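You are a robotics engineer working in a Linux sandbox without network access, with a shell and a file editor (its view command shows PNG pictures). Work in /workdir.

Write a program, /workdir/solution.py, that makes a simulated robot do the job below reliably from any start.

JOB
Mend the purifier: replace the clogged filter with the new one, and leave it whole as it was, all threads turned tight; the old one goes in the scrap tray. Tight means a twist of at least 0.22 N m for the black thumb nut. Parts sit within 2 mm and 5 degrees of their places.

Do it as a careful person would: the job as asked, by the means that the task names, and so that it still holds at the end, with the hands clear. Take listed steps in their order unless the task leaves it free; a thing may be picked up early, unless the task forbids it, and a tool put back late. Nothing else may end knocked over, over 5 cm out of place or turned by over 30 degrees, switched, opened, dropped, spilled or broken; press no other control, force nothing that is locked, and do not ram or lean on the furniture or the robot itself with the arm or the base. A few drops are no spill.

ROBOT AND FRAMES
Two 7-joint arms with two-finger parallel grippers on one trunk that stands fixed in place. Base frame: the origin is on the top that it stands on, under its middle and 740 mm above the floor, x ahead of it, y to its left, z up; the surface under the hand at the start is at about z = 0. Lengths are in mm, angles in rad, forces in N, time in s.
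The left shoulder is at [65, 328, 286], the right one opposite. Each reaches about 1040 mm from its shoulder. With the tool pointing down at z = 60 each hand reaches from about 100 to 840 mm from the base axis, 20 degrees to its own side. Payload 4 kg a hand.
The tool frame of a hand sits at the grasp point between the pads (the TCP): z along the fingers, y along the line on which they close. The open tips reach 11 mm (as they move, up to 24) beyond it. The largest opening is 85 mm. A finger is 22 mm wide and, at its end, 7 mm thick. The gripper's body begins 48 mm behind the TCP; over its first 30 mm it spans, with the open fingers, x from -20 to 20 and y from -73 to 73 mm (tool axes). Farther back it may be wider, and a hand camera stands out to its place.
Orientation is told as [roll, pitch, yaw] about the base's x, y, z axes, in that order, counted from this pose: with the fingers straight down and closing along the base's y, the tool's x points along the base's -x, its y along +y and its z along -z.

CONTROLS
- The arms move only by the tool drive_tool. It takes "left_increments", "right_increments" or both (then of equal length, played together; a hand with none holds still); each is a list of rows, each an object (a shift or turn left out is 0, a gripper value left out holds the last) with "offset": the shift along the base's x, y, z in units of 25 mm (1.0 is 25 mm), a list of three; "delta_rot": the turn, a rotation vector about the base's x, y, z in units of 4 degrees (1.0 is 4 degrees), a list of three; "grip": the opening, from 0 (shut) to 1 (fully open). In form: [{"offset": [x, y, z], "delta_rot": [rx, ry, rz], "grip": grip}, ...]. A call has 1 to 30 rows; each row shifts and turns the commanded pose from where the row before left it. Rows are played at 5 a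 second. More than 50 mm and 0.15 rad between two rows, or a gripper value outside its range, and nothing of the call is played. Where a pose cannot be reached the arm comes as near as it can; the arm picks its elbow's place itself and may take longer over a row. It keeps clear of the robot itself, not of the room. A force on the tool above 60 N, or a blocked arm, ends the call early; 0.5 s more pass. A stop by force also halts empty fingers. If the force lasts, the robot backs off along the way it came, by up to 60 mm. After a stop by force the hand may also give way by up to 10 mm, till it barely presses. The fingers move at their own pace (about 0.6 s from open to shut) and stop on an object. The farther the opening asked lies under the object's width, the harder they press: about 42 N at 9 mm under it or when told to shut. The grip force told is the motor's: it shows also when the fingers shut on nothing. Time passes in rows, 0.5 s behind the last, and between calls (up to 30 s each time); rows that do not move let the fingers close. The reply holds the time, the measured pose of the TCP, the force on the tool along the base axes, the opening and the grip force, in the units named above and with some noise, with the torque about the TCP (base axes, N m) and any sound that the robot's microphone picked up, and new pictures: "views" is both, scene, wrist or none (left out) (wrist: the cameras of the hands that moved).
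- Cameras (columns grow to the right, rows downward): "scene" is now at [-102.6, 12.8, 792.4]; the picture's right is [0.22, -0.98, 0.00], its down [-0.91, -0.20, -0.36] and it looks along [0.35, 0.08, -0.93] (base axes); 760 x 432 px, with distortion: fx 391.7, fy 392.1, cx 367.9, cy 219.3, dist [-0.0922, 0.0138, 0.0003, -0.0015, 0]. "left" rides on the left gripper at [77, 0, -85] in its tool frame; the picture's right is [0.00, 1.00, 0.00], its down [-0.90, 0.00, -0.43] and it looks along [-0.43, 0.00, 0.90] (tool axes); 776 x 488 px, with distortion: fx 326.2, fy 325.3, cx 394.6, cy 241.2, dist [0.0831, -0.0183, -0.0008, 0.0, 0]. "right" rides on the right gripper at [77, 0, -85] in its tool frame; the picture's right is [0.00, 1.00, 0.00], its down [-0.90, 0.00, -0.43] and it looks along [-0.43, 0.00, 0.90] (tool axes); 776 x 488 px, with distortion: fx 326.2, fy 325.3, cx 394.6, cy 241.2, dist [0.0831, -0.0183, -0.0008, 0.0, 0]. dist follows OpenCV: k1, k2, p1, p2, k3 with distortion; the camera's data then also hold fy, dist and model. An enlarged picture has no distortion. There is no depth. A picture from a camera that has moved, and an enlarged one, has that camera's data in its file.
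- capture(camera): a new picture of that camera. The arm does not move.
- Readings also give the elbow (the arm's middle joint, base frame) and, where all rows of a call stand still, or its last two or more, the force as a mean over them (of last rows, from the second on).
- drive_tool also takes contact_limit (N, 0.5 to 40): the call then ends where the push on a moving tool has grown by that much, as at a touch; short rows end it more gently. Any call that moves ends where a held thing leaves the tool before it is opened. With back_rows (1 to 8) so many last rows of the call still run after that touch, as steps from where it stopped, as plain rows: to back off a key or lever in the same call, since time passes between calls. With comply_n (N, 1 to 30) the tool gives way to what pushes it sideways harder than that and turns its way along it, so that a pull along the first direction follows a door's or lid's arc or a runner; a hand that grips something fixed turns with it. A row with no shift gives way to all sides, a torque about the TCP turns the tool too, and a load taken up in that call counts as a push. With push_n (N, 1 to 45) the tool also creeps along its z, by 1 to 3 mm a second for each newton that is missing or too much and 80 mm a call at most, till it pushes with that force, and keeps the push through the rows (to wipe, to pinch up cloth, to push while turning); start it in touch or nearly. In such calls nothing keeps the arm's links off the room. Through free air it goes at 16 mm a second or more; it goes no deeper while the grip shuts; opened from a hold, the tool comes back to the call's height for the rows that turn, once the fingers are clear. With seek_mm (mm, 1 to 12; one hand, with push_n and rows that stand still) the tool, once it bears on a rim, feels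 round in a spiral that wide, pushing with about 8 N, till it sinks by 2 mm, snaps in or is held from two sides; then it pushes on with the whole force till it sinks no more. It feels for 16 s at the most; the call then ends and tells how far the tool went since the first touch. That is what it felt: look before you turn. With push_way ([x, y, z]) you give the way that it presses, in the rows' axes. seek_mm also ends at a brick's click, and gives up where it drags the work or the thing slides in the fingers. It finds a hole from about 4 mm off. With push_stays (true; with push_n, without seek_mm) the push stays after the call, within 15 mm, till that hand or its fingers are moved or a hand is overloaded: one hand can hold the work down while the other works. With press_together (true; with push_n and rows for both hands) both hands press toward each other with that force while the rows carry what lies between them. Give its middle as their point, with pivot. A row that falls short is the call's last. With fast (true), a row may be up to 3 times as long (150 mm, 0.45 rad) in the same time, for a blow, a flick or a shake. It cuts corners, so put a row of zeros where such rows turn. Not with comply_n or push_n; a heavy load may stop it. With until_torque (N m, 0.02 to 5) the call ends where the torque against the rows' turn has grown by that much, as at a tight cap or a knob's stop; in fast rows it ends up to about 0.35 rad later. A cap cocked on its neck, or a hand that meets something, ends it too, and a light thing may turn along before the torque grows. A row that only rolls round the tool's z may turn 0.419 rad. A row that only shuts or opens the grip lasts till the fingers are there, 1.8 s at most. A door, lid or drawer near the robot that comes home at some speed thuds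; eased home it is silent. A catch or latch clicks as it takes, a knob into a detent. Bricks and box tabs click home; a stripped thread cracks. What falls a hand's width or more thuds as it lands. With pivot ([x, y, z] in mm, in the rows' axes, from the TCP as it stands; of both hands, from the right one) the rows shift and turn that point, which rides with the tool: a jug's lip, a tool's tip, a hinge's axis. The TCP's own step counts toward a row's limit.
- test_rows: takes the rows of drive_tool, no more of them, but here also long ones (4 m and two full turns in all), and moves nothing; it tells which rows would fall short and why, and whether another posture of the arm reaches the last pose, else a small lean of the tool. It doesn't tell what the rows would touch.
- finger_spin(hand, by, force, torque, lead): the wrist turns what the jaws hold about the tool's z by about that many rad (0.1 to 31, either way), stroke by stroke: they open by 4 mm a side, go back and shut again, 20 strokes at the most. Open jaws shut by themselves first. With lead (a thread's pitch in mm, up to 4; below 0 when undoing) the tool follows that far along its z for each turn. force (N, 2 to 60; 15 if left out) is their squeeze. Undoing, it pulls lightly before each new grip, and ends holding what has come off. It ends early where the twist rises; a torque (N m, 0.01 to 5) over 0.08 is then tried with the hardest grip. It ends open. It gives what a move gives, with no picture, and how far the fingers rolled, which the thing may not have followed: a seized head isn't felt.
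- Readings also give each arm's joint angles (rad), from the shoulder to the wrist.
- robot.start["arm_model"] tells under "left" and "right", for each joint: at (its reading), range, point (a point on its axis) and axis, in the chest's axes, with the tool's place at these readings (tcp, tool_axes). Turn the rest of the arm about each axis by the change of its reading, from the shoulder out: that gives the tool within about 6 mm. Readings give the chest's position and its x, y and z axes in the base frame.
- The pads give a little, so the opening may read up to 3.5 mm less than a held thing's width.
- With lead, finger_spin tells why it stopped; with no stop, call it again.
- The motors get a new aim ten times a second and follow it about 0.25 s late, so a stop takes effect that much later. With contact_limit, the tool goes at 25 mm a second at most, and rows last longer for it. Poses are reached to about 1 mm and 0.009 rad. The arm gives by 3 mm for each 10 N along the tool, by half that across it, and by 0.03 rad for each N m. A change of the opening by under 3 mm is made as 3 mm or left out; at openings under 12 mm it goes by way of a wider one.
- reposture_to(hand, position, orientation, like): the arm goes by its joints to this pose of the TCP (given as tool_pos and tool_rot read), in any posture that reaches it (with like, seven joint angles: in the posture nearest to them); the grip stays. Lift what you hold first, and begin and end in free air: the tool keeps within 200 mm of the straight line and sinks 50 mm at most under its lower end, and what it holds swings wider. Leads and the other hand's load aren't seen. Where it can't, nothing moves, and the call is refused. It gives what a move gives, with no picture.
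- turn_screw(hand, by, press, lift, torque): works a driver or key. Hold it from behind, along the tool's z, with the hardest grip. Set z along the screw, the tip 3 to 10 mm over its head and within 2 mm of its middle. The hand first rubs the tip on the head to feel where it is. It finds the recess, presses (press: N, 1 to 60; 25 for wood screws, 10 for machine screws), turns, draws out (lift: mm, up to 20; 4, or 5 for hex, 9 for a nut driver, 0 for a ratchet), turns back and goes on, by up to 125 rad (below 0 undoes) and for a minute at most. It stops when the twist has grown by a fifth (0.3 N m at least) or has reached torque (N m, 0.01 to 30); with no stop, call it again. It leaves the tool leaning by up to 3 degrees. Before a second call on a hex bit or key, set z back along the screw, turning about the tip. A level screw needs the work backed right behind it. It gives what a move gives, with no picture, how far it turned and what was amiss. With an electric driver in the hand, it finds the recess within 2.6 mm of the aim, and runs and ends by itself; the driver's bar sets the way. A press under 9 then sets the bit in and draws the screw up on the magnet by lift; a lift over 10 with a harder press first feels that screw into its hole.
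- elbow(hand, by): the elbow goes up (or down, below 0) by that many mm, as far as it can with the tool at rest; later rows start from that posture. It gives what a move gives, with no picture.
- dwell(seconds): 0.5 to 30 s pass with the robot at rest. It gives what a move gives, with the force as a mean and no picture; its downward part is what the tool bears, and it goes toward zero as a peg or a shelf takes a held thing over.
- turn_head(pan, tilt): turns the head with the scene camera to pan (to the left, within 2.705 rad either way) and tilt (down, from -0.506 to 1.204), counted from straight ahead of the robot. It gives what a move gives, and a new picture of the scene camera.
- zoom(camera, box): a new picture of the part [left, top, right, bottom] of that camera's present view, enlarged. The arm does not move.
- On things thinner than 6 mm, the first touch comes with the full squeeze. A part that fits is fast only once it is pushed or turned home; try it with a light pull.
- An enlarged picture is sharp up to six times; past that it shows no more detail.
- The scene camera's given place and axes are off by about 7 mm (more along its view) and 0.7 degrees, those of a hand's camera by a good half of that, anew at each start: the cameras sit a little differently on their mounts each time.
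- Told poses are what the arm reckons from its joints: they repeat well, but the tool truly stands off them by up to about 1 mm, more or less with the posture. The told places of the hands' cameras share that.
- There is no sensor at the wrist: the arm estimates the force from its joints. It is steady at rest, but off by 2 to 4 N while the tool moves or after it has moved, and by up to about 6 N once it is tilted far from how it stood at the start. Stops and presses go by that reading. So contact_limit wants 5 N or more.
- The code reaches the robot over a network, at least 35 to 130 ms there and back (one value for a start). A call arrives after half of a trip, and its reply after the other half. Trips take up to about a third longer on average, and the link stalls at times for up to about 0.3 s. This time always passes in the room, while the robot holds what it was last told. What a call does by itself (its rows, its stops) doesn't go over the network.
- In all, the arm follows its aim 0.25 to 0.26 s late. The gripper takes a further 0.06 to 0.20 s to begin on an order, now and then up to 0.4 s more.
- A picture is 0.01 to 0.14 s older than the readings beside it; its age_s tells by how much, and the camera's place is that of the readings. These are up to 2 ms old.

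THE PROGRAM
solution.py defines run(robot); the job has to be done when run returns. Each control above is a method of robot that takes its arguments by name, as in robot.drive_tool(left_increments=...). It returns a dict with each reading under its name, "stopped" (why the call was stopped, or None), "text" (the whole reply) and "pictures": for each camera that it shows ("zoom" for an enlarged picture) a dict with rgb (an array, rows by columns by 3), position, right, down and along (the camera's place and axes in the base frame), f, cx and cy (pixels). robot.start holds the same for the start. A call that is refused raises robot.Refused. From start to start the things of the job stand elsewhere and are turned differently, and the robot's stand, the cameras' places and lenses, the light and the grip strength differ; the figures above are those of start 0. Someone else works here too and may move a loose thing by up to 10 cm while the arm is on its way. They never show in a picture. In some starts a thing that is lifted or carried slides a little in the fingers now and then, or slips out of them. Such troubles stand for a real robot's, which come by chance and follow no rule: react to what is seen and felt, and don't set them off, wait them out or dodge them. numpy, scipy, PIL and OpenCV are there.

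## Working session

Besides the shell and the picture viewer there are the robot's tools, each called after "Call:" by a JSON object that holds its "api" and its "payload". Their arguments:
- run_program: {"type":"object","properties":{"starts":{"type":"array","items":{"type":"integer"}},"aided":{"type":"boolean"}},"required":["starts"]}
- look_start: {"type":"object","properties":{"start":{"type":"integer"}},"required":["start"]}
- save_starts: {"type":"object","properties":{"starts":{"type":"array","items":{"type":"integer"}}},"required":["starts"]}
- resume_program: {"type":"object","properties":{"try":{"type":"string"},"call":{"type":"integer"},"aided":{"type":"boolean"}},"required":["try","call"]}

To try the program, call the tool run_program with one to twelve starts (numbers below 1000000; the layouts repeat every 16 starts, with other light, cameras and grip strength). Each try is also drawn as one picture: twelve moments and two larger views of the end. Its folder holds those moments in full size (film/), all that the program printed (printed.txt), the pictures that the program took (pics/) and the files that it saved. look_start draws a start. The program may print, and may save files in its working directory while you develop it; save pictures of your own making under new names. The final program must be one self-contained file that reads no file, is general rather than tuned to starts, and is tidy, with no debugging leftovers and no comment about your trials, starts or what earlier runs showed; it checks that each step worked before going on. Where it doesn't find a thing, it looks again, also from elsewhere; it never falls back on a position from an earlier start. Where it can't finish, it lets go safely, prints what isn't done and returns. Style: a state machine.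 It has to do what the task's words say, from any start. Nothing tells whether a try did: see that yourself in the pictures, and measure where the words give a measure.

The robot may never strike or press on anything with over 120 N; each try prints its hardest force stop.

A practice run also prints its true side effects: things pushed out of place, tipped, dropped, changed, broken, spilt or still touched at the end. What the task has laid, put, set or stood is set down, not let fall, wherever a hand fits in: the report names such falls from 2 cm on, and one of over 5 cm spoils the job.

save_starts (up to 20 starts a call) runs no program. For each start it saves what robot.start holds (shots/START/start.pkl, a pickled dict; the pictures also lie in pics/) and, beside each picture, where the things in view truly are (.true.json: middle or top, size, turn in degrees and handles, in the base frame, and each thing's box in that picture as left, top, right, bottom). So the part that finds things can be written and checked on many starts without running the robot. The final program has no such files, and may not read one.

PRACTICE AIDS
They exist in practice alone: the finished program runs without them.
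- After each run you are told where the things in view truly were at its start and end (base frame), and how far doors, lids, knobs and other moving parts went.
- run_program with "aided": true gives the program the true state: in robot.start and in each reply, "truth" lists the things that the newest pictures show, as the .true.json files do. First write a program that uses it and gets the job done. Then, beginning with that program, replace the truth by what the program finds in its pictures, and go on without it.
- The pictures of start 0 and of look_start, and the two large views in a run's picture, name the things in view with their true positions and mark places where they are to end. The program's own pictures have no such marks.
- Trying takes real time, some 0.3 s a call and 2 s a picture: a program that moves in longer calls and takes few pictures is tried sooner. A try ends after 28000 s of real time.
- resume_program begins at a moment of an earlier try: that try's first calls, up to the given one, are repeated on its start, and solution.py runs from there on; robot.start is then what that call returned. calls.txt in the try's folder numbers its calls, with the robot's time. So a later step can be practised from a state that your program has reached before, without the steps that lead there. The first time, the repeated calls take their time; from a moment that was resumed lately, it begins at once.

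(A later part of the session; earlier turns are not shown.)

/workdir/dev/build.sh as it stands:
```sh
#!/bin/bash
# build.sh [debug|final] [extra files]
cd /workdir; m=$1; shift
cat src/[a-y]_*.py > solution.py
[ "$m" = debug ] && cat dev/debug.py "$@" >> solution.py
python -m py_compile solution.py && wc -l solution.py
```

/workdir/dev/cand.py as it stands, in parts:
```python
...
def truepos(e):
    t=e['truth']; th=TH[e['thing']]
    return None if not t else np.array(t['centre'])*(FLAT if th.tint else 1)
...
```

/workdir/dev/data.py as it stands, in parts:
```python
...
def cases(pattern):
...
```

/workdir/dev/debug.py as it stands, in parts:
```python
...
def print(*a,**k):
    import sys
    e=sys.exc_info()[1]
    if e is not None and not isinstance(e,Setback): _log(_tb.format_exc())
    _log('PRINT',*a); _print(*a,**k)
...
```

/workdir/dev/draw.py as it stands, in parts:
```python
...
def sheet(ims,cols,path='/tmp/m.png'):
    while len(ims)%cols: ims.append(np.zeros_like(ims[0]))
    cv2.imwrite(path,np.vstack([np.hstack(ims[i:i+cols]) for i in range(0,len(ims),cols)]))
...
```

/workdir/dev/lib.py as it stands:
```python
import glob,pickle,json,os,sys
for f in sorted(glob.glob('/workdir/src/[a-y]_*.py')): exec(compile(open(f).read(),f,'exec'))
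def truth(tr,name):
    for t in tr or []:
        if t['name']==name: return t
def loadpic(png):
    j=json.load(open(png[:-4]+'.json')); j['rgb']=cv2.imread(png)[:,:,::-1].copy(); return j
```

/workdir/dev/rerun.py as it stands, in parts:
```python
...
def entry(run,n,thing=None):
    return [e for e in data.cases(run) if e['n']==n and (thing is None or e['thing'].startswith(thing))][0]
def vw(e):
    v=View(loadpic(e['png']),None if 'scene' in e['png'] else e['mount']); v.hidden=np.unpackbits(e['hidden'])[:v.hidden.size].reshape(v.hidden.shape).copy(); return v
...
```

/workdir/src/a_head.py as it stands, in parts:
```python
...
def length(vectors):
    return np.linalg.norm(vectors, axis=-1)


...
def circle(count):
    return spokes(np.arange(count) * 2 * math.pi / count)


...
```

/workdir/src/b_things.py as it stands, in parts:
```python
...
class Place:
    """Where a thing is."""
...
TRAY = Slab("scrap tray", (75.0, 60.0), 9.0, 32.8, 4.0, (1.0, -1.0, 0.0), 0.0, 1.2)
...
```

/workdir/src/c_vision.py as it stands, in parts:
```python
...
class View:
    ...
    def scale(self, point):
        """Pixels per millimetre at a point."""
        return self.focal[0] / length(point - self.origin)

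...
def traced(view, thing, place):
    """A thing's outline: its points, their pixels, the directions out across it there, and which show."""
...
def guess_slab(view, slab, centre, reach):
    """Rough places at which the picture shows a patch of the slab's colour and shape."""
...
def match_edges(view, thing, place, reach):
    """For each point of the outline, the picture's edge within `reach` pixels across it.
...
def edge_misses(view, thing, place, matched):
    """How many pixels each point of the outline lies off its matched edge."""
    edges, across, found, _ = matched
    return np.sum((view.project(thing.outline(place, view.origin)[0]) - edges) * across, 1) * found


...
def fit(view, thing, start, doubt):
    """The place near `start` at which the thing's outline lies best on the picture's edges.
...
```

```bash
cd /workdir; cat src/c_vision.py
```

```text
# ---------------------------------------------------------------- seeing

FAINT_EDGE = 0.005      # change per pixel of the root of the brightness
LEAST_SUPPORT = 0.5     # share of a thing's outline that has to lie on edges of the picture


class View:
    """A picture, scaled so that the grey table is about 1, with the place of its camera."""

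    def __init__(self, picture, mount=None):
        rgb = np.asarray(picture["rgb"], np.float32)
        some = rgb[::4, ::4].reshape(-1, 3)
        top = some.max(1)
        grey = some[(top > 45) & (some.min(1) > 0.72 * top)]
        self.rgb = rgb / (np.median(grey, 0) if len(grey) > 200 else np.float32(120))
        self.hidden = np.zeros(rgb.shape[:2], np.uint8)
        self.told_origin = np.asarray(picture["position"], float)
        self.told_axes = np.column_stack([picture[k] for k in ("right", "down", "along")])
        self.focal = np.array([picture["f"], picture.get("fy", picture["f"])])
        self.centre = np.array([picture["cx"], picture["cy"]])
        self.dist = np.asarray(picture.get("dist", np.zeros(5)), float)
        self.grains = {}
        self.height_doubt = 8.0 if mount is None else 0.4
        self.remount(np.zeros(6) if mount is None else mount)

    def remount(self, mount):
        """Correct the camera's told place by a shift and a turn in its own axes."""
        self.origin = self.told_origin + self.told_axes @ mount[:3]
        self.axes = self.told_axes @ Rotation.from_rotvec(mount[3:]).as_matrix()

    def project(self, points):
        """Pixels of points; those out of the lens's field land outside the picture."""
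        local = (points - self.origin) @ self.axes
        depth = np.maximum(local[..., 2], 1e-6)
        x, y = np.clip(local[..., 0] / depth, -1.6, 1.6), np.clip(local[..., 1] / depth, -1.2, 1.2)
        k1, k2, p1, p2, k3 = self.dist
        r2 = x * x + y * y
        gain = 1 + r2 * (k1 + r2 * (k2 + r2 * k3))
        u = x * gain + 2 * p1 * x * y + p2 * (r2 + 2 * x * x)
        v = y * gain + 2 * p2 * x * y + p1 * (r2 + 2 * y * y)
        return np.where(local[..., 2:] > 1.0, np.stack([u, v], -1) * self.focal + self.centre, -1000.0)

    def scale(self, point):
        """Pixels per millimetre at a point."""
        return self.focal[0] / length(point - self.origin)

    def hide(self, points):
        """Leave out of account what lies behind the convex body with these corners."""
        cv2.fillConvexPoly(self.hidden, cv2.convexHull(self.project(points).astype(np.int32)), 1)

    def hide_part(self, part, place, margin=3.0):
        ends = [(part.radius + margin) * circle(16) + end * (part.height / 2 + margin) * UP for end in (-1, 1)]
        self.hide(place.position + np.vstack(ends) @ place.axes.T)

    def colour(self, pixels):
        """The middling colour at a two-dimensional array of pixels."""
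        colours, visible = self.sample(pixels)
        return np.median(colours[visible | ~visible.any()], 0)

    def sample(self, pixels, image=None):
        """Colours at a two-dimensional array of pixels, and which of them are in plain sight."""
        pixels = pixels.astype(np.float32)
        image = self.rgb if image is None else image
        values = cv2.remap(image, pixels, None, cv2.INTER_LINEAR, borderMode=cv2.BORDER_REPLICATE)
        return values, cv2.remap(self.hidden, pixels, None, cv2.INTER_NEAREST, borderValue=1) == 0

    def agreement(self, pixels, across, blur):
        """From -1 to 1: whether clear edges near the pixels lie square to the directions `across`."""
        if blur not in self.grains:
            soft = cv2.GaussianBlur(np.sqrt(self.rgb), (0, 0), 0.8)
            down, right = np.gradient(soft, axis=(0, 1))
            products = np.dstack([(a * b).mean(-1) for a, b in ((right, right), (down, down), (right, down))])
            xx, yy, xy = np.moveaxis(cv2.GaussianBlur(products, (0, 0), blur), -1, 0)
            self.grains[blur] = np.dstack([xx - yy, 2 * xy]) / (xx + yy + FAINT_EDGE ** 2)[..., None]
        grain, visible = self.sample(pixels, self.grains[blur])
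        x, y = across.T
        return grain[..., 0] * (x * x - y * y) + grain[..., 1] * 2 * x * y, visible


def traced(view, thing, place):
    """A thing's outline: its points, their pixels, the directions out across it there, and which show."""
    points, directions, seen = thing.outline(place, view.origin)
    pixels = view.project(points)
    along = view.project(points + 0.3 * directions) - pixels
    along /= length(along)[:, None] + 1e-9
    return points, pixels, np.stack([-along[:, 1], along[:, 0]], 1), seen


def correlate(image, kernel):
    return cv2.filter2D(image.astype(np.float32), -1, kernel.astype(np.float32),
                        borderType=cv2.BORDER_CONSTANT)


def peaks(score, least, most, apart):
    """Indices of the highest scores that lie so many cells apart."""
    score = score.copy()
    for _ in range(most):
        row, column = np.unravel_index(score.argmax(), score.shape)
        if score[row, column] > least:
            yield row, column
        score[max(row - apart, 0):row + apart, max(column - apart, 0):column + apart] = least


def guess_slab(view, slab, centre, reach):
    """Rough places at which the picture shows a patch of the slab's colour and shape."""
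    step = 3.0
    grid = level_grid(centre * FLAT, reach + 100, step)
    colours, visible = view.sample(view.project(grid + slab.rim * UP))
    brightest = colours.max(-1)
    visible &= brightest > 0.15
    likeness = np.clip((colours @ slab.tint / (brightest + 0.1) - 0.08) / 0.2, 0, 1)
    likeness = np.where(visible, likeness - 0.35, 0.0)
    window = level_grid(np.zeros(3), 115, step)
    yaws = np.arange(0, math.pi / (2 if slab.half[0] == slab.half[1] else 1), math.radians(6))
    scores = []
    for yaw in yaws:
        distance = slab.distance(Place(np.zeros(3), yaw), window)
        inside = (distance < 0) & (length(window) >= slab.covered)
        margin = (distance > 0) & (distance < 14)
        scores.append(correlate(likeness, inside / inside.sum() - margin / margin.sum()))
    best, which = np.max(scores, 0), np.argmax(scores, 0)
    return [Place(grid[index], yaws[which[index]]) for index in peaks(best, 0.2, 8, 14)]


def guess_part(view, part, centre, reach, attitudes, floor):
    """Rough places at which the picture shows the part's edges and colour.

    `attitudes` are the pairs of yaw and tilt to try; `floor` gives the height of what lies under points.
    """
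    step, tile = 2.0, min(reach, 40.0)
    for middle in level_grid(centre * FLAT, reach - tile, 2 * tile).reshape(-1, 3):
        grid = level_grid(middle, tile, step)
        grid[..., 2] = floor(grid)
        if view.scale(middle) < 0.35 or not view.sample(view.project(grid + part.height * UP))[1].any():
            continue
        blur = max(1.0, round(step * view.scale(middle)) / 2)
        guesses = []
        for yaw, tilt in attitudes:
            place = part.resting(middle, floor(middle), yaw, tilt)
            points, _, across, seen = traced(view, part, place)
            middles = grid + part.rise(tilt) * UP
            pixels = view.project(middles.reshape(-1, 1, 3) + (points - place.position)[seen][::2])
            agreement, visible = view.agreement(pixels, across[seen][::2], blur)
            score = (agreement * visible).sum(1) / np.maximum(visible.sum(1), 0.6 * visible.shape[1])
            score = score.reshape(grid.shape[:2])
            guesses += [Place(middles[index], yaw, tilt, score[index]) for index in peaks(score, 0.25, 3, 3)]
        guesses.sort(key=lambda guess: -guess.support)
        likely = (guess for guess in guesses if has_colour_of(view, part, guess))
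        yield from itertools.islice(likely, 2 + len(attitudes) // 2)


def warmth(colour):
    return (colour[0] - colour[2]) / (colour.max() + 0.1)


def has_colour_of(view, part, place):
    """Whether the colours at a place are the part's own, not those of a print or of another part."""
    rim = cv2.convexHull(traced(view, part, place)[1].astype(np.float32))[:, 0]
    middle = rim.mean(0)
    body = view.colour(middle + np.multiply.outer([0.55, 0.7, 0.8], rim - middle))
    around = view.colour(middle + np.multiply.outer([1.3, 1.6], rim - middle))
    if part.underside(place) < 15 and warmth(around) < -0.25:
        return False
    return (part.warmth[0] < warmth(body) < part.warmth[1]
            and part.shade[0] * around.mean() < body.mean() < part.shade[1] * around.mean())


def right_way_round(view, part, place):
    """False for a nut that is taken to be upright but shows its brass boss, or the other way round."""
    if part is not NUT or place.lying:
        return True
    brass = warmth(view.colour(view.project(place.position + 9 * UP + 6.8 * circle(24)[None]))) > 0.22
    return brass != place.upright


def match_edges(view, thing, place, reach):
    """For each point of the outline, the picture's edge within `reach` pixels across it.

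    Gives the edges' pixels, the directions across them, which were found and which were in sight.
    """
    _, pixels, across, seen = traced(view, thing, place)
    along = across[:, ::-1] * [1, -1]
    steps = np.arange(-reach - 2, reach + 2.1, 0.5)
    lines = pixels[:, None] + across[:, None] * steps[:, None]
    samples = [view.sample(lines + along[:, None] * side) for side in (-1.5, 0.0, 1.5)]
    colours, visible = np.mean([s[0] for s in samples], 0), samples[1][1]
    if thing.tint:
        slope, faintest = -ndimage.gaussian_filter1d(colours @ thing.tint, 1.6, axis=1, order=1), 0.015
    else:
        change = ndimage.gaussian_filter1d(np.sqrt(colours), 1.6, axis=1, order=1)
        slope, faintest = np.sqrt((change ** 2).mean(-1)), 0.003
    before, here, after = slope[:, 3:-5], slope[:, 4:-4], slope[:, 5:-3]
    merit = np.where((here > before) & (here >= after), here, 0.0) * np.exp(-(steps[4:-4] / reach) ** 2)
    rows, best = np.arange(len(pixels)), merit.argmax(1)
    before, here, after = before[rows, best], here[rows, best], after[rows, best]
    between = np.clip(0.5 * (before - after) / np.minimum(before - 2 * here + after, -1e-9), -1, 1)
    edges = pixels + across * (steps[best + 4] + 0.5 * between)[:, None]
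    seen &= visible[:, len(steps) // 2 - 4:len(steps) // 2 + 5].all(1)
    found = seen & (merit[rows, best] > 0) & (here > faintest)
    found &= view.agreement(edges[None], across, 1.0)[0][0] > 0.3
    return edges, across, found, seen


def edge_misses(view, thing, place, matched):
    """How many pixels each point of the outline lies off its matched edge."""
    edges, across, found, _ = matched
    return np.sum((view.project(thing.outline(place, view.origin)[0]) - edges) * across, 1) * found


def softened(misses, softness):
    """Misses in which those far over `softness` count for little."""
    misses = np.concatenate(misses) / softness
    return np.sign(misses) * np.sqrt(np.log1p(misses ** 2)) * softness


def fit(view, thing, start, doubt):
    """The place near `start` at which the thing's outline lies best on the picture's edges.

    `doubt` tells how far x, y, z, yaw and tilt may be off.
    """
    def place(state):
        return Place(state[:3], *state[3:])

    def residuals(state):
        misses = softened([edge_misses(view, thing, place(state), matched)], max(0.5, reach / 4))
        return np.append(misses / (2 * slack), (state - origin) / doubt)

    state = origin = np.append(start.position, [start.yaw, start.tilt])
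    slack = max(1.0, thing.roughness * view.scale(start.position))
    for reach in np.array([12.0, 6.0, 4.0, 2.5][0 if thing.tint else 1:]) + 2 * (slack - 1):
        matched = match_edges(view, thing, place(state), reach)
        state = least_squares(residuals, state, x_scale=doubt, max_nfev=10).x
    _, across, found, seen = matched = match_edges(view, thing, place(state), reach)
    close = found & (np.abs(edge_misses(view, thing, place(state), matched)) < slack)
    weights = (across @ circle(16)[:8, :2].T) ** 2      # edges are wanted in every direction
    return Place(state[:3], *state[3:], np.min(close @ weights / np.maximum(seen @ weights, 8.0)))


def find(view, thing, centre, reach, attitudes=None, floor=None):
    """The places near the centre at which the picture shows a thing, the likeliest first."""
    if thing.tint:
        guesses = guess_slab(view, thing, centre, reach)
    else:
        guesses = guess_part(view, thing, centre, reach, attitudes, floor)
    places = []
    for guess in guesses:
        yaw_doubt = 0.3 if thing.tint or guess.lying else 1e-3
        place = fit(view, thing, guess, np.array([8.0, 8.0, view.height_doubt, yaw_doubt, 1e-3]))
        sight = place.position - view.origin
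        place.position = view.origin + sight * (guess.position - view.origin)[2] / sight[2]
        place.tilt = guess.tilt
        if place.support >= LEAST_SUPPORT and (thing.tint or right_way_round(view, thing, place)):
            places.append(place)
    return sorted(places, key=lambda place: length(place.position - centre) / 2000 - place.support)


def calibrate(views, places):
    """A hand camera's mount error and the housing's place, from views of it from several sides.

    Also gives the worst view's typical miss in pixels.
    """
    matched = [match_edges(view, HOUSING, place, 2.5) for view, place in zip(views, places)]
    state = np.concatenate([np.zeros(6), places[0].position[:2], [places[0].yaw]])
    scale = np.array([6.0, 6.0, 6.0, 0.012, 0.012, 0.012, 5.0, 5.0, 0.05])

    def housing(state):
        return Place(np.append(state[6:8], 0.0), state[8])

    def misses(state):
        for view in views:
            view.remount(state[:6])
        return [edge_misses(view, HOUSING, housing(state), found) for view, found in zip(views, matched)]

    for softness in (5.0, 1.0, 0.4):
        state = least_squares(lambda s: np.append(softened(misses(s), softness), s[:6] / scale[:6]), state,
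                              x_scale=scale, max_nfev=30).x
    return state[:6], housing(state), max(np.percentile(np.abs(miss), 70) for miss in misses(state))
```

```bash
cd /workdir; ls runs | tail -12; d=$(ls -d runs/035_start3); ls $d $d/pics | head -60; sed -n '/===== scrap_old/,/===== recover/p' $d/log.txt | cut -c1-220 | head -70
```

```text
032_start0
032_start1
032_start2
032_start3
033_start1
034_start1
035_start1
035_start10
035_start3
035_start4
035_start5
035_start8
runs/035_start3:
calls.txt
film
film.png
finds.pkl
joints.pkl
log.txt
pics
printed.txt
room.pkl
solution.py

runs/035_start3/pics:
000_left.json
000_left.png
000_right.json
000_right.png
000_scene.json
000_scene.png
009_scene.json
009_scene.png
018_right.json
018_right.png
021_right.json
021_right.png
027_right.json
027_right.png
033_right.json
033_right.png
038_right.json
038_right.png
043_right.json
043_right.png
084_right.json
084_right.png
090_right.json
090_right.png
093_right.json
093_right.png
097_right.json
097_right.png
109_right.json
109_right.png
114_right.json
114_right.png
121_right.json
121_right.png
124_right.json
124_right.png
133_right.json
133_right.png
141_right.json
141_right.png
146_right.json
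146_right.png
147_right.json
147_right.png
152_scene.json
152_scene.png
155_right.json
===== scrap_old_filter ['clogged filter']
98   test ok
99   test ok
100 t337 drive_ r 8r [160.2 -87.2 165.4] [0 -0.01 -1.05] F [-1.5 -1 0.5] Mz 0.02 gap 78.5 q7 1.0 E [67 -280 704]   
101 t339 drive_ r 7r [161.6 -31 165] [-0 -0.2 -1.87] F [-1.5 -1.5 0.5] Mz -0.12 gap 78.5 q7 0.3 E [45 -170 675]   
102 t341 drive_ r 7r [163.7 17.3 165.2] [-0 -0.35 -2.57] F [-2.2 -1.1 -0.4] Mz 0.02 gap 78.5 q7 -0.1 E [64 -100 638]   
103 capt H[160 17]z0y-97 F[59 190]z0y125 G[345 -178]z0y-97 N[188 147]z0y165 O[159 17]z34y-97 T[203 -193]z0y-84
   FIND purifier housing r16 [159.4 15.2 0] yaw 83 tilt 0 sup 1.00 n1 err [-0.6 -1.8 0] 0.2s
   RES observe 0.56
104 t343 drive_ r 5r [162.9 16.5 104.3] [-0 -0.35 -2.57] F [-2.6 -2 0.5] Mz 0.2 gap 78.5 q7 -0.0 E [71 -64 612]   
105 t344 drive_ r 1r [161.9 16.4 104.4] [-0 -0.35 -2.57] F [-2.5 -2.1 0.7] Mz 0.13 gap 78.5 q7 -0.0 E [71 -65 613]   
106 capt H[160 17]z0y-97 F[59 190]z0y125 G[345 -178]z0y-97 N[188 147]z0y165 O[159 17]z34y-97 T[203 -193]z0y-84
   FIND clogged filter r16 [160 15.4 54] yaw -0 tilt 0 sup 0.85 n1 err [1 -1.6 0] 0.4s
   RES observe 0.71
107 t345 drive_ r 1r [163 16.4 104.7] [-0 -0.35 -2.57] F [-2.9 -2 0.9] Mz 0.11 gap 78.5 q7 -0.0 E [71 -65 612]   
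108 t346 drive_ r 1r [162.9 17.4 104.3] [-0 -0.35 -2.57] F [-3.3 -2.2 0.7] Mz 0.02 gap 78.5 q7 -0.0 E [71 -64 612]   
109 t349 drive_ r 13r contact_limit=10.0 [162.7 17.3 65.9] [-0 -0.35 -2.57] F [0.9 -0.3 1.5] Mz 0.06 gap 78.5 q7 0.0 E [80 -43 592]   
110 t350 drive_ r 1r [162.6 17.2 66.2] [-0 -0.35 -2.57] F [0.9 -0.5 1.7] Mz 0.05 gap 55.8 q7 0.0 E [80 -43 593]   
111 t352 drive_ r 5r [162.6 17.1 166.1] [0 -0.35 -2.58] F [-1.4 -0.7 -0.8] Mz 0.06 gap 55.8 q7 -0.1 E [64 -101 639]   
112   test ok
113 t354 drive_ r 7r [167.3 -106.2 266] [0 -0.35 -2.58] F [-1.7 0 -0.1] Mz 0.24 gap 55.8 q7 -0.2 E [63 -252 699]   
114 t356 drive_ r 6r [201.7 -187.5 166.3] [0 -0.35 -2.58] F [-1 1.1 1.8] Mz 0.19 gap 55.8 q7 0.2 E [90 -206 687]   
115 capt H[160 17]z0y-97 F[59 190]z0y125 G[345 -178]z0y-97 N[188 147]z0y165 O[199 -189]z134y-97 T[203 -193]z0y-84
   LOAD clogged filter  err [0 -0.2 0.1] 0
   FIND scrap tray r16 none err None 1.0s
   FIND scrap tray r130 none err None 0.8s
PRINT Setback while trying to put the clogged filter in the scrap tray: the scrap tray is not in sight
===== recover []
===== scrap_old_filter []
151   test ok
152   test ok
153 t423 drive_ r 8r [169.7 -49.2 164.8] [0 -0.18 -2.02] F [0 -0.8 -0.8] Mz 0.03 gap 78.5 q7 -0.2 E [149 -225 684]   
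154 t425 drive_ r 7r [186.3 110.3 164.8] [-0 -0.18 -2.36] F [-0.5 -0.8 0.6] Mz 0.0 gap 78.5 q7 -0.5 E [177 -117 629]   
155 t427 drive_ r 7r [225.2 266.8 164.5] [-0 -0.18 -2.36] F [-2.3 -0.6 -1.4] Mz 0.09 gap 78.5 q7 -0.5 E [195 1 508]   
156 capt H[160 17]z0y-97 F[59 190]z0y125 G[345 -178]z0y-97 N[188 147]z0y165 O[224 267]z0y143
   FIND clogged filter r16 [224.9 266.3 20] yaw 92 tilt 0 sup 0.86 n2 err [0.9 -0.7 0] 0.3s
   RES observe 0.76
157 t429 drive_ r 6r [225.8 268.1 70.9] [-0 -0.18 -2.36] F [-3 -0.1 1.5] Mz 0.19 gap 78.5 q7 -0.5 E [203 16 478]   
158 t430 drive_ r 1r [225.8 268.1 71.2] [-0 -0.18 -2.36] F [-3.1 -0.7 1.4] Mz 0.21 gap 78.5 q7 -0.5 E [203 15 479]   
159 t431 drive_ r 1r [226.1 267 71.3] [-0 -0.18 -2.36] F [-2.9 -0.7 1.5] Mz 0.15 gap 78.5 q7 -0.5 E [203 15 480]   
160 capt H[160 17]z0y-97 F[59 190]z0y125 G[345 -178]z0y-97 N[188 147]z0y165 O[224 267]z0y143
   FIND clogged filter r16 [225.4 266.6 20] yaw 92 tilt 0 sup 0.90 n1 err [1.4 -0.4 0] 0.3s
   RES observe 0.58
161 t432 drive_ r 1r [227.1 267.2 71.2] [-0 -0.18 -2.36] F [-2.7 -1.2 1.3] Mz 0.09 gap 78.5 q7 -0.5 E [204 15 479]   
162 t432 drive_ r 1r [225.6 268.3 71.2] [-0 -0.18 -2.36] F [-3.2 -0.8 2] Mz 0.17 gap 78.5 q7 -0.5 E [203 16 479]   
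163 t433 drive_ r 1r [227.4 267.1 70.5] [-0 -0.18 -2.36] F [-2.8 -0.9 1.7] Mz 0.16 gap 78.5 q7 -0.5 E [204 15 479]   
164 t434 drive_ r 1r [226.2 268.3 71.1] [-0 -0.18 -2.36] F [-2.6 -1.3 1.4] Mz 0.24 gap 78.5 q7 -0.5 E [203 16 478]   
165 t437 drive_ r 13r contact_limit=10.0 [226.2 268.1 32.3] [-0 -0.18 -2.36] F [-3.2 -1.3 2.9] Mz 0.24 gap 78.5 q7 -0.5 E [206 23 461]   
166 t439 drive_ r 1r [226.2 268.2 32.5] [-0 -0.18 -2.36] F [-3.2 -0.9 2.9] Mz 0.26 gap 55.8 q7 -0.5 E [206 24 461]   
167 t441 drive_ r 7r [226.7 267.4 166.2] [-0 -0.18 -2.36] F [-2 -1.8 -1.2] Mz 0.05 gap 55.8 q7 -0.5 E [194 1 508]   
168   test ok
169 t443 drive_ r 9r [180.8 20.1 165.5] [-0 -0.18 -2.36] F [-2.1 0.3 -0.1] Mz 0.34 gap 54.7 q7 -0.5 E [162 -182 666]   
170 t446 drive_ r 9r [203.1 -193.4 165.6] [-0 -0.18 -2.62] F [-2.5 -0.9 0.5] Mz 0.1 gap 54.7 q7 -0.2 E [98 -310 704]   
171 capt H[160 17]z0y-97 F[59 190]z0y125 G[345 -178]z0y-97 N[188 147]z0y165 O[202 -193]z131y131 T[203 -193]z0y-84
   LOAD clogged filter CHANGED [0.33 0 2.53] 0.01 err [-0.5 -1.3 -0.4] 0
   FIND scrap tray r16 [201.4 -194.3 0] yaw 96 tilt 0 sup 0.87 n1 err [-1.6 -1.3 0] 0.8s
   RES observe 0.69
172 t448 drive_ r 5r [203.1 -193.9 88.2] [-0 -0.17 -2.62] F [-1.3 -1.2 0.2] Mz 0.15 gap 54.7 q7 -0.2 E [171 -256 685]   
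173 t452 drive_ r 16r contact_limit=7.0 [203.4 -193.2 38.5] [-0 -0.17 -2.62] F [-0.4 -0.8 1.5] Mz 0.08 gap 54.7 q7 -0.2 E [226 -212 654]  STOP stopped in row 15 (right hand): the force on the tool changed by as much as w
   RES lower -0.61
174 t453 drive_ r 1r [203.5 -193.2 38.4] [-0 -0.17 -2.62] F [-0.2 -0.7 1.2] Mz 0.07 gap 72.1 q7 -0.2 E [226 -212 654]   
175 t455 drive_ r 7r [203.2 -193.2 165.3] [-0 -0.17 -2.62] F [-0.7 -1.2 -1.2] Mz 0.2 gap 72.1 q7 -0.2 E [96 -312 705]   
176 capt H[160 17]z0y-97 F[59 190]z0y125 G[345 -178]z0y-97 N[188 147]z0y165 O[203 -193]z4y130 T[203 -193]z0y-84
   FIND clogged filter r16 [202.4 -194.2 24] yaw -150 tilt 0 sup 0.94 n2 err [-0.6 -1.2 0] 0.4s
   RES observe 0.54
===== fit_new_filter []
177   test ok
178   test ok
179 t458 drive_ r 8r [125.2 9 164.9] [0.01 -0.11 -2.62] F [-1.3 -2.6 -1.1] Mz 0.06 gap 77.9 q7 -0.9 E [132 -206 682]   
180 t460 drive_ r 8r [61.9 186.6 164.8] [0 -0.01 -2.62] F [-1.5 -1.4 -0.3] Mz -0.1 gap 77.9 q7 -1.2 E [102 -85 625]   
```

```bash
cd /workdir; cat dev/rerun.py dev/draw.py; sed -n '/===== fit_new/,$p' runs/035_start4/log.txt | cut -c1-260 | head -50
```

```text
import sys; sys.path.insert(0,'/workdir/dev')
from draw import *
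def entry(run,n,thing=None):
    return [e for e in data.cases(run) if e['n']==n and (thing is None or e['thing'].startswith(thing))][0]
def vw(e):
    v=View(loadpic(e['png']),None if 'scene' in e['png'] else e['mount']); v.hidden=np.unpackbits(e['hidden'])[:v.hidden.size].reshape(v.hidden.shape).copy(); return v
def cols(view,part,place):
    rim = cv2.convexHull(traced(view, part, place)[1].astype(np.float32))[:, 0]; middle = rim.mean(0)
    return view.colour(middle + np.multiply.outer([0.55, 0.7, 0.8], rim - middle)).round(2), view.colour(middle + np.multiply.outer([1.3, 1.6], rim - middle)).round(2)
import sys; sys.path.insert(0,'/workdir/dev')
from cand import *
def crop(e,v,items,half=None,size=300,at=None,label=''):
    im=cv2.imread(e['png']); th=items[0][0]
    at=items[0][1].position if at is None else at
    c=v.project(at); half=half or max(25,v.scale(at)*(110 if th.tint else th.radius*2.2))
    k=size/2/half; M=np.array([[k,0,size/2-k*c[0]],[0,k,size/2-k*c[1]]])
    out=cv2.warpAffine(im,M,(size,size),flags=cv2.INTER_CUBIC); out=np.clip(out*1.25,0,255).astype(np.uint8)
    for th,p,col in items:
        _,px,_,seen=traced(v,th,p)
        for q in px[seen]: cv2.circle(out,tuple((M@[*q,1]).round().astype(int).tolist()),1,col,-1)
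    cv2.putText(out,e['png'][5:].replace('pics/','').replace('start','')[:-4]+' '+label,(2,12),0,0.42,(0,255,0),1)
    return out
def sheet(ims,cols,path='/tmp/m.png'):
    while len(ims)%cols: ims.append(np.zeros_like(ims[0]))
    cv2.imwrite(path,np.vstack([np.hstack(ims[i:i+cols]) for i in range(0,len(ims),cols)]))
def P(c): return Place(*c[:4])
===== fit_new_filter []
139   test right hand would fall short: row 10, 11 (row 10: the arm would meet the other arm; short by 6.0 mm and 0.0 rad; another posture of
140   test right hand would fall short: row 10, 11 (row 10: the arm would meet the other arm; short by 5.0 mm and 0.0 rad; another posture of
141   test right hand would fall short: row 10, 11 (row 10: the arm would meet the other arm; short by 6.0 mm and 0.0 rad; another posture of
142   test ok
143   test ok
144 t407 drive_ r 8r [169.6 -38.2 164.6] [-0 -0 -1.43] F [2.1 -0.7 -0.4] Mz 0.05 gap 78.0 q7 0.6 E [89 -244 697]   
145 t409 drive_ r 8r [152.2 19.1 164.5] [0 -0 -2.3] F [2.1 -0.8 -0.4] Mz 0.01 gap 78.0 q7 -0.4 E [76 -199 685]   
146 t411 drive_ r 8r [88.1 196.1 164.9] [0 -0 -2.3] F [1 -1.5 -1.9] Mz 0.05 gap 78.0 q7 -0.6 E [49 -77 622]   
147 capt H[226 103]z0y-87 F[87 199]z0y-90 G[332 -223]z0y-87 N[213 234]z0y168 O[181 -81]z4y-60 T[181 -81]z0y-88
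   FIND new filter r16 [86.9 198.3 20] yaw -0 tilt 0 sup 0.90 n2 err [-0.1 -0.7 0] 0.5s
   RES observe 2.47
148 t414 drive_ r 6r [86 197.7 69.9] [0 -0 -2.3] F [2 0.4 -0.9] Mz 0.15 gap 78.0 q7 -0.5 E [46 -35 585]   
149 t414 drive_ r 1r [87.3 197.9 71.6] [0 -0 -2.3] F [1.6 0.6 -1.1] Mz 0.13 gap 78.0 q7 -0.5 E [46 -36 586]   
150 t415 drive_ r 1r [87.2 199 71.4] [0 -0 -2.3] F [1.3 0.1 -1.5] Mz 0.08 gap 78.0 q7 -0.5 E [46 -35 586]   
151 t416 drive_ r 1r [85.9 197.5 71.4] [0 -0 -2.3] F [2.1 0.2 -1.2] Mz 0.1 gap 78.0 q7 -0.5 E [46 -36 586]   
152 capt H[226 103]z0y-87 F[87 199]z0y-90 G[332 -223]z0y-87 N[213 234]z0y168 O[181 -81]z4y-60 T[181 -81]z0y-88
   FIND new filter r16 [87.4 198.4 20] yaw -0 tilt 0 sup 0.86 n1 err [0.4 -0.6 0] 0.3s
   RES observe 0.57
153 t417 drive_ r 1r [87.3 197.8 71.4] [0 -0 -2.3] F [1.8 0.4 -0.7] Mz 0.08 gap 78.0 q7 -0.5 E [46 -36 586]   
154 t418 drive_ r 1r [87 198.8 71.3] [0 -0 -2.3] F [1.4 0.1 -0.6] Mz 0.07 gap 78.0 q7 -0.5 E [46 -35 586]   
155 t419 drive_ r 1r [87 198.6 71.3] [0 -0 -2.3] F [1.4 0.1 -0.6] Mz 0.08 gap 78.0 q7 -0.5 E [46 -35 586]   
156 t422 drive_ r 13r contact_limit=10.0 [87.7 198.5 32.1] [0 -0 -2.3] F [1.4 -0.7 -2.2] Mz 0.09 gap 78.0 q7 -0.5 E [49 -17 566]   
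157 t424 drive_ r 1r [87.8 198.6 32.4] [0 -0 -2.3] F [1.3 -0.6 -2] Mz 0.09 gap 55.9 q7 -0.5 E [49 -17 567]   
158 t426 drive_ r 7r [87.4 198.2 136.6] [0 -0 -2.3] F [3 1.3 -3] Mz -0.11 gap 55.9 q7 -0.6 E [48 -65 612]   
PRINT Setback while trying to put the new filter on: the right hand did not arrive (it fell short)
===== recover []
159 t427 drive_ r 3r [87.4 198.2 136.1] [0 -0 -2.3] F [2.9 1.1 -3] Mz -0.11 gap 55.9 q7 -0.6 E [48 -64 612]   
PRINT Setback while trying to recover from a setback: the right hand did not arrive (it fell short)
===== recover []
160 t427 drive_ r 3r [87.4 198.3 136.2] [0 -0 -2.3] F [2.8 1.3 -3] Mz -0.12 gap 55.9 q7 -0.6 E [48 -64 612]   
PRINT Setback while trying to recover from a setback: the right hand did not arrive (it fell short)
===== recover []
161 t428 drive_ r 3r [87.4 198.3 136.2] [0 -0 -2.3] F [2.9 1.2 -2.9] Mz -0.12 gap 55.9 q7 -0.6 E [48 -64 612]   
PRINT Setback while trying to recover from a setback: the right hand did not arrive (it fell short)
===== recover []
162 t429 drive_ r 3r [87.4 198.3 136.1] [0 -0 -2.3] F [2.9 1.1 -2.9] Mz -0.11 gap 55.9 q7 -0.6 E [48 -64 612]   
PRINT Setback while trying to recover from a setback: the right hand did not arrive (it fell short)
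===== recover []
163 t430 drive_ r 3r [87.4 198.3 136.1] [0 -0 -2.3] F [2.7 1.2 -3] Mz -0.11 gap 55.9 q7 -0.6 E [48 -64 612]   
PRINT Setback while trying to recover from a setback: the right hand did not arrive (it fell short)
===== recover []
164 t431 drive_ r 3r [87.4 198.3 136.2] [0 -0 -2.3] F [2.9 1.3 -3] Mz -0.11 gap 55.9 q7 -0.6 E [48 -64 612]   
PRINT Setback while trying to recover from a setback: the right hand did not arrive (it fell short)
===== recover []
165 t432 drive_ r 3r [87.4 198.3 136.1] [0 -0 -2.3] F [3 1.3 -3.1] Mz -0.11 gap 55.9 q7 -0.6 E [48 -64 612]   
PRINT Setback while trying to recover from a setback: the right hand did not arrive (it fell short)
===== give_up []
PRINT Not done: put the new filter on; put the guard back; put the thumb nut back; run the thumb nut down its thread; turn the thumb nut tight
166 t432 drive_ r 3r [87.4 198.3 136.1] [0 -0 -2.3] F [3 1.3 -3] Mz -0.11 gap 55.9 q7 -0.6 E [48 -64 612]   
```

```bash
cd /workdir; cat runs/035_start4/calls.txt | sed -n '135,165p' | cut -c1-300; grep -n "test" runs/035_start4/log.txt | head -40 | cut -c1-200; ls runs/035_start4/film
```

```text
135 399.8 s drive_tool
136 400.8 s drive_tool
137 402.8 s drive_tool
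138 403.0 s capture
139 403.6 s test_rows
140 403.8 s test_rows
141 403.9 s test_rows
142 404.1 s test_rows
143 404.3 s test_rows
144 406.6 s drive_tool
145 408.8 s drive_tool
146 411.1 s drive_tool
147 411.3 s capture
148 413.5 s drive_tool
149 414.3 s drive_tool
150 415.2 s drive_tool
151 416.1 s drive_tool
152 416.2 s capture
153 417.4 s drive_tool
154 418.2 s drive_tool
155 419.1 s drive_tool
156 422.3 s drive_tool
157 424.1 s drive_tool
158 425.7 s drive_tool
159 426.6 s drive_tool
160 427.4 s drive_tool
161 428.2 s drive_tool
162 429.1 s drive_tool
163 429.9 s drive_tool
164 430.8 s drive_tool
165 431.6 s drive_tool
12:8   test ok
19:14   test ok
23:17   test ok
30:23   test ok
37:29   test ok
44:33   test ok
76:63   test ok
91:73   test ok
105:83   test ok
119:92   test ok
120:93   test ok
143:108   test ok
149:113   test ok
156:118   test ok
157:119   test ok
173:131   test ok
188:139   test right hand would fall short: row 10, 11 (row 10: the arm would meet the other arm; short by 6.0 mm and 0.0 rad; another posture of
189:140   test right hand would fall short: row 10, 11 (row 10: the arm would meet the other arm; short by 5.0 mm and 0.0 rad; another posture of
190:141   test right hand would fall short: row 10, 11 (row 10: the arm would meet the other arm; short by 6.0 mm and 0.0 rad; another posture of
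191:142   test ok
192:143   test ok
237:167   test ok
00_0s.png
01_20s.png
02_37s.png
03_48s.png
04_59s.png
05_78s.png
06_89s.png
07_291s.png
08_324s.png
09_361s.png
10_422s.png
11_446s.png
```

View /workdir/runs/035_start3/pics/097_right.png

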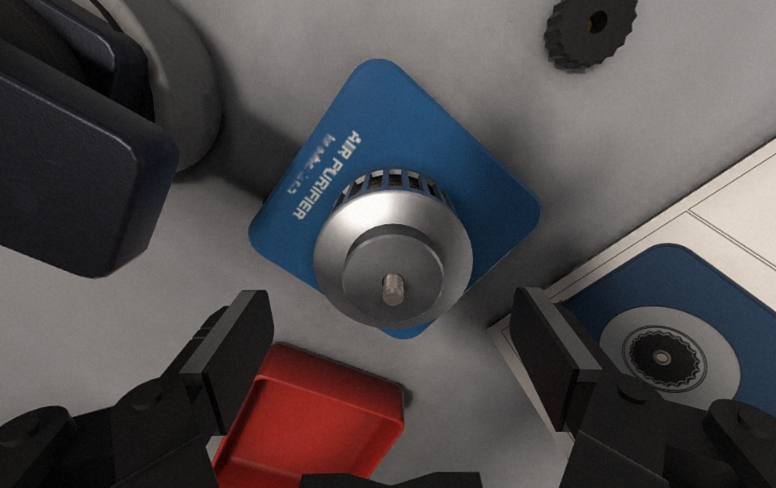

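```bash
cd /workdir; python -c "
import sys; sys.path.insert(0,'dev')
from rerun import *
e=entry('runs/035_start3',115); print(e['png'])
v=vw(e); im=cv2.imread(e['png']); im2=im.copy(); im2[v.hidden>0]//=2
for g in guess_slab(v,TRAY,e['centre'],16):
    p=fit(v,TRAY,g,np.array([8,8,.4,.3,1e-3])); print(g,p)
    _,px,_,seen=traced(v,TRAY,p)
    for q in px: cv2.circle(im2,tuple(q.round().astype(int).tolist()),1,(0,255,0),-1)
cv2.imwrite('/tmp/m.png',np.hstack([im,im2]))
" 2>&1 | tail
```

```text
runs/035_start3/pics/133_right.png
Place(position=array([ 204.94171259, -195.29689255,    0.        ]), yaw=np.float64(1.6755160819145565), tilt=0.0, support=0.0) Place(position=array([ 2.04936276e+02, -1.94217607e+02,  8.63525261e-02]), yaw=np.float64(1.6699073250987342), tilt=np.float64(1.4826428173256123e-05), support=np.float64(0.46955283735942294))
Place(position=array([ 195.94171259, -153.29689255,    0.        ]), yaw=np.float64(1.7802358370342162), tilt=0.0, support=0.0) Place(position=array([ 1.97070129e+02, -1.51268315e+02,  9.23037025e-03]), yaw=np.float64(1.7361772300704672), tilt=np.float64(3.1097803470003446e-06), support=np.float64(0.0125134834567356))
Place(position=array([ 159.94171259, -198.29689255,    0.        ]), yaw=np.float64(1.6755160819145565), tilt=0.0, support=0.0) Place(position=array([ 1.66503417e+02, -1.98071170e+02,  6.62186022e-02]), yaw=np.float64(1.6708607672301183), tilt=np.float64(2.2790915255062014e-05), support=np.float64(0.046668095678135756))
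Place(position=array([ 246.94171259, -192.29689255,    0.        ]), yaw=np.float64(1.5707963267948968), tilt=0.0, support=0.0) Place(position=array([ 2.41750351e+02, -1.90674068e+02,  5.74208203e-02]), yaw=np.float64(1.6670380393391642), tilt=np.float64(1.5618404593663597e-05), support=np.float64(0.0757668006274778))
Place(position=array([ 213.94171259, -240.29689255,    0.        ]), yaw=np.float64(1.7802358370342162), tilt=0.0, support=0.0) Place(position=array([ 2.09747970e+02, -2.40732736e+02,  1.33826460e-03]), yaw=np.float64(1.6739346272270144), tilt=np.float64(1.4969126615926956e-07), support=np.float64(0.00645551702430495))
```

View /tmp/m.png

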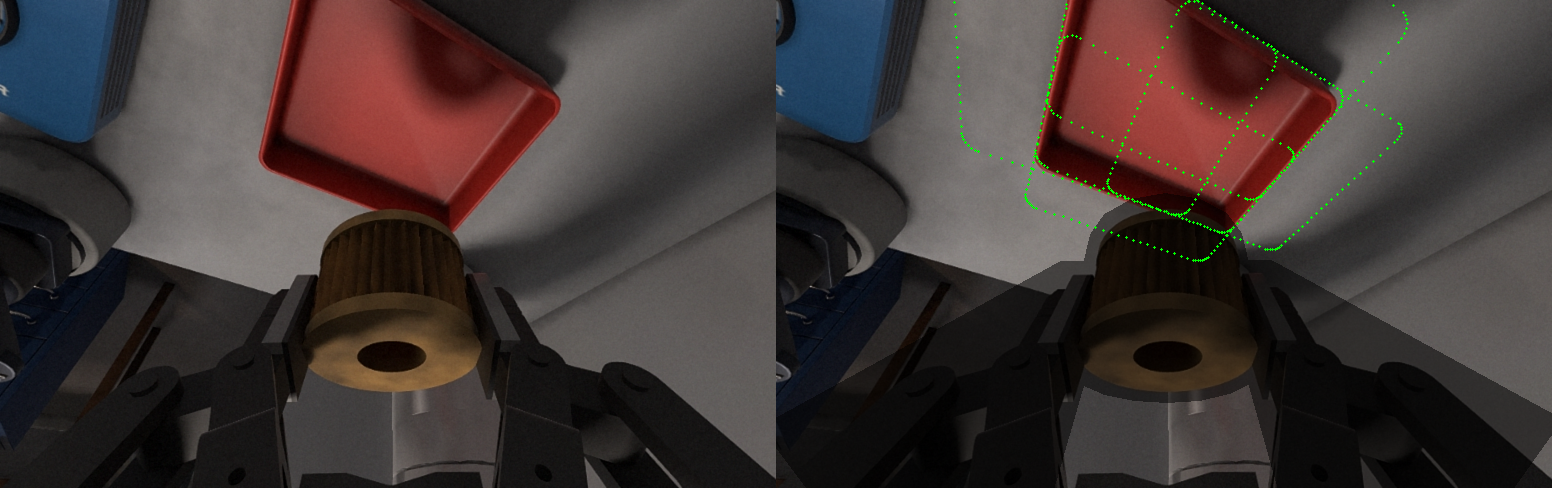

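```bash
cd /workdir; cat dev/data.py dev/cand.py | head -80; cat /tmp/f.py | head -40; ls runs | grep -E "^0(2|3)" | tr '\n' ' '
```

```text
# builds a list of cases: picture, thing, search centre, truth
import glob,pickle,json,numpy as np
NAMES={'purifier housing':'blue purifier housing','scrap tray':'scrap tray','thumb nut':'black thumb nut','filter guard':'steel filter guard','clogged filter':'clogged filter','new filter':'new filter'}
def cams(d):
    out=[]
    for j in sorted(glob.glob(d+'/pics/*.json')):
        if j.endswith('.true.json') or 'zoom' in j: continue
        out.append((j[:-5]+'.png',np.array(json.load(open(j))['position'])))
    return out
def cases(pattern):
    C=[]
    for f in sorted(glob.glob(pattern+'/finds.pkl')):
        d=f[:-10]; P=cams(d)
        for e in pickle.load(open(f,'rb')):
            m=[(abs(int(p.split('/')[-1][:3])-e['n']),p) for p,c in P if np.abs(c-e['cam']).max()<0.06]
            if not m: continue
            e['png']=min(m)[1]; C.append(e)
    return C
if __name__=='__main__':
    C=cases('runs/021_*')+cases('runs/023_*')
    from collections import Counter
    print(Counter((e['thing'],'scene' in e['png'],e.get('held',False),e['truth'] is not None) for e in C))
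    print({k:v for k,v in C[5].items() if k!='hidden'})
    print(open(glob.glob('shots/0/pics/*scene.true.json')[0]).read()[:900])
import os; os.environ['OMP_NUM_THREADS']=os.environ['OPENBLAS_NUM_THREADS']='1'
import sys,time; sys.path.insert(0,'/workdir/dev')
from lib import *
import data
cv2.setNumThreads(1)
TH={t.name:t for t in (HOUSING,TRAY,NUT,GUARD,OLD_FILTER,NEW_FILTER)}
def view_of(e,fix=True):
    v=View(loadpic(e['png']),e['mount'] if e.get('mount') is not None and 'scene' not in e['png'] else np.zeros(6))
    if e.get('hidden') is not None: v.hidden=np.unpackbits(e['hidden'])[:v.hidden.size].reshape(v.hidden.shape).copy()
    if fix and e.get("mount") is not None and e["mount"].any() and int(e["png"].split("/")[1][:3])<27: v.origin=v.origin-1.2*UP
    return v
def truepos(e):
    t=e['truth']; th=TH[e['thing']]
    return None if not t else np.array(t['centre'])*(FLAT if th.tint else 1)
def work(e):
    th=TH[e['thing']]; v=view_of(e); t0=time.time(); scene='scene' in e['png']
    rough=scene or e['mount'] is None or not e['mount'].any()
    if th.tint: G=guess_slab(v,th,e['centre'],e['reach'])
    else: G=guess_part(v,th,e['centre'],e['reach'],[(0,0)],lambda p:e['centre'][2]+0*p[...,2])
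    P=[fit(v,th,g,np.array([8,8,8 if rough else 0.3,0.2 if th.tint else 1e-3,1e-3])) for g in G]
    return G,P,time.time()-t0
if __name__=='__main__':
    from multiprocessing import Pool
    C=[e for e in data.cases('runs/021_*')+data.cases('runs/023_*') if 'reach' in e]
    with Pool(2) as p: R=p.map(work,C,4)
    for e,(G,P,dt) in zip(C,R): e['cands']=[(p.position,p.yaw,p.tilt,p.support,g.support) for g,p in zip(G,P)]; e['dt']=dt
    pickle.dump(C,open('/tmp/cands.pkl','wb'))
import sys; sys.path.insert(0,'/workdir/dev')
from draw import *
from multiprocessing import Pool
def w(e):
    th=TH[e['thing']]; v=view_of(e); sc='scene' in e['png']; v.height_doubt=8 if sc or not e['mount'].any() else 0.4
    t0=time.time(); Q=find(v,th,e['centre'],e['reach'],[(0,0)],lambda p:e['centre'][2]+0*p[...,2]); t=truepos(e)
    return th.name,sc,e['png'][5:],[(round(float(length((p.position-t)[:2])),1),round(float(p.support),2)) for p in Q],time.time()-t0
if __name__=='__main__':
    C=[e for e in pickle.load(open('/tmp/cands.pkl','rb')) if e['truth'] and (e['thing']!='purifier housing' or 'scene' in e['png'])]
    with Pool(2) as p: R=p.map(w,C)
    from collections import defaultdict
    S=defaultdict(list)
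    for n,sc,png,Q,dt in R:
        if not Q or Q[0][0]>(20 if sc else 3): print('BAD',n,png,Q[:3]); continue
        S[n,sc].append([*Q[0],max([q[1] for q in Q if q[0]>25],default=0),dt])
    for k,v in S.items(): print(k,len(v),np.min(v,0).round(2),np.median(v,0).round(2),np.max(v,0).round(2))
020_start0 021_start0 021_start10 021_start14 021_start15 021_start6 021_start7 022_start7 023_start1 023_start10 023_start11 023_start13 023_start14 023_start15 023_start2 023_start3 023_start4 023_start5 023_start8 023_start9 024_start4 025_start3 026_start3 027_start0 028_start0 029_start15 030_start15 031_start0 032_start0 032_start1 032_start2 032_start3 033_start1 034_start1 035_start1 035_start10 035_start3 035_start4 035_start5 035_start8 
```

```bash
cd /workdir; dev/build.sh final; cat > /tmp/s.py <<'E'
import sys; sys.path.insert(0,'/workdir/dev')
from rerun import *
from multiprocessing import Pool
def w(e):
    th=TH[e['thing']]; v=vw(e); t=truepos(e)
    out=[]
    for g in guess_slab(v,th,e['centre'],130):
        p=fit(v,th,g,np.array([8,8,v.height_doubt,.3,1e-3])); s=p.position-v.origin; q=v.origin+s*(g.position-v.origin)[2]/s[2]
        out.append((round(float(length((q-t)[:2])),1),round(float(p.support),2)))
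    return th.name,e['png'][5:],out
if __name__=='__main__':
    C=[e for e in data.cases('runs/03[25]_*') if e['truth'] and TH[e['thing']].tint and 'scene' not in e['png']]
    seen=set(); C=[e for e in C if not ((e['png'],e['thing']) in seen or seen.add((e['png'],e['thing'])))]
    with Pool(2) as p: R=p.map(w,C)
    for name in ('scrap tray','purifier housing'):
        T=[(max([s for d,s in o if d<15],default=0),png) for n,png,o in R if n==name]; F=[(max([s for d,s in o if d>=15],default=0),png) for n,png,o in R if n==name]
        print(name,len(T),'true',sorted(T)[:6],'false',sorted(F)[-6:])
E
python /tmp/s.py
```

```text
1614 solution.py
scrap tray 18 true [(0, '032_start1/pics/139_right.png'), (0.47, '035_start3/pics/133_right.png'), (0.55, '035_start8/pics/140_right.png'), (0.74, '035_start5/pics/127_right.png'), (0.78, '032_start1/pics/129_right.png'), (0.78, '032_start1/pics/149_right.png')] false [(0.06, '035_start3/pics/193_right.png'), (0.07, '032_start1/pics/129_right.png'), (0.07, '032_start2/pics/122_right.png'), (0.08, '035_start3/pics/133_right.png'), (0.28, '035_start4/pics/154_right.png'), (0.37, '032_start1/pics/139_right.png')]
purifier housing 167 true [(0.56, '035_start8/pics/022_right.png'), (0.7, '032_start2/pics/017_right.png'), (0.76, '035_start4/pics/035_right.png'), (0.79, '032_start1/pics/017_right.png'), (0.82, '032_start3/pics/218_right.png'), (0.82, '035_start10/pics/036_left.png')] false [(0.25, '035_start1/pics/034_right.png'), (0.27, '032_start3/pics/032_right.png'), (0.28, '032_start3/pics/194_right.png'), (0.29, '032_start1/pics/028_right.png'), (0.39, '035_start3/pics/257_right.png'), (0.41, '035_start3/pics/033_right.png')]
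```

```bash
cd /workdir; cat > /tmp/s2.py <<'E'
import sys; sys.path.insert(0,'/workdir/dev')
from rerun import *
ims=[]
for png in ['032_start1/pics/139_right.png','035_start3/pics/133_right.png','035_start8/pics/140_right.png','035_start5/pics/127_right.png']:
    e=[e for e in data.cases('runs/'+png.split('/')[0]) if e['png'].endswith(png) and e['thing']=='scrap tray'][0]
    v=vw(e); t=truepos(e); im=cv2.imread(e['png']); im=np.clip(im*1.5,0,255).astype(np.uint8); im[v.hidden>0]//=2
    G=guess_slab(v,TRAY,e['centre'],130); print(png,t,e['truth']['yaw'],[(g.position.round(),round(math.degrees(g.yaw))) for g in G[:3]])
    p=fit(v,TRAY,Place(t,math.radians(e['truth']['yaw'])),np.array([8,8,v.height_doubt,.3,1e-3])); print(p)
    m=match_edges(v,TRAY,p,2.5+2*(max(1,1.2*v.scale(t))-1)); miss=edge_misses(v,TRAY,p,m); px=traced(v,TRAY,p)[1]
    for q,f,s,ms in zip(px,m[2],m[3],miss): cv2.circle(im,tuple(q.round().astype(int).tolist()),2,(128,128,128) if not s else (255,0,0) if not f else (0,255,0) if abs(ms)<max(1,1.2*v.scale(t)) else (0,255,255),-1)
    ims.append(im)
sheet(ims,2)
E
python /tmp/s2.py
```

```text
032_start1/pics/139_right.png [ 151. -155.    0.] -107.0 [(array([ 156., -135.,    0.]), 72), (array([ 141., -180.,    0.]), 72), (array([165., -93.,   0.]), 78)]
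Place(position=array([ 1.50357788e+02, -1.55461118e+02, -1.48454364e-01]), yaw=np.float64(-1.8752659444760127), tilt=np.float64(2.192008436631627e-05), support=np.float64(0.8298518294939617))
035_start3/pics/133_right.png [ 203. -193.    0.] -84.0 [(array([ 205., -195.,    0.]), 96), (array([ 196., -153.,    0.]), 102), (array([ 214., -240.,    0.]), 102)]
Place(position=array([ 2.04836071e+02, -1.94215057e+02,  1.06425939e-01]), yaw=np.float64(-1.470002808876152), tilt=np.float64(-9.319599920387924e-06), support=np.float64(0.47285268579783))
035_start8/pics/140_right.png [ 134. -131.    0.] -86.0 [(array([ 138., -132.,    0.]), 96), (array([135., -90.,   0.]), 126), (array([ 180., -132.,    0.]), 90)]
Place(position=array([ 1.33213078e+02, -1.31857343e+02,  4.46537891e-03]), yaw=np.float64(-1.4961888331578928), tilt=np.float64(-6.364853490589734e-06), support=np.float64(0.7300087585778964))
035_start5/pics/127_right.png [  68. -171.    0.] -81.0 [(array([  67., -173.,    0.]), 102), (array([  58., -131.,    0.]), 102), (array([  76., -218.,    0.]), 102)]
Place(position=array([ 6.73539647e+01, -1.72996754e+02,  6.68371867e-02]), yaw=np.float64(-1.4235457199028578), tilt=np.float64(-4.6019462154231094e-06), support=np.float64(0.7355688752292697))
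```

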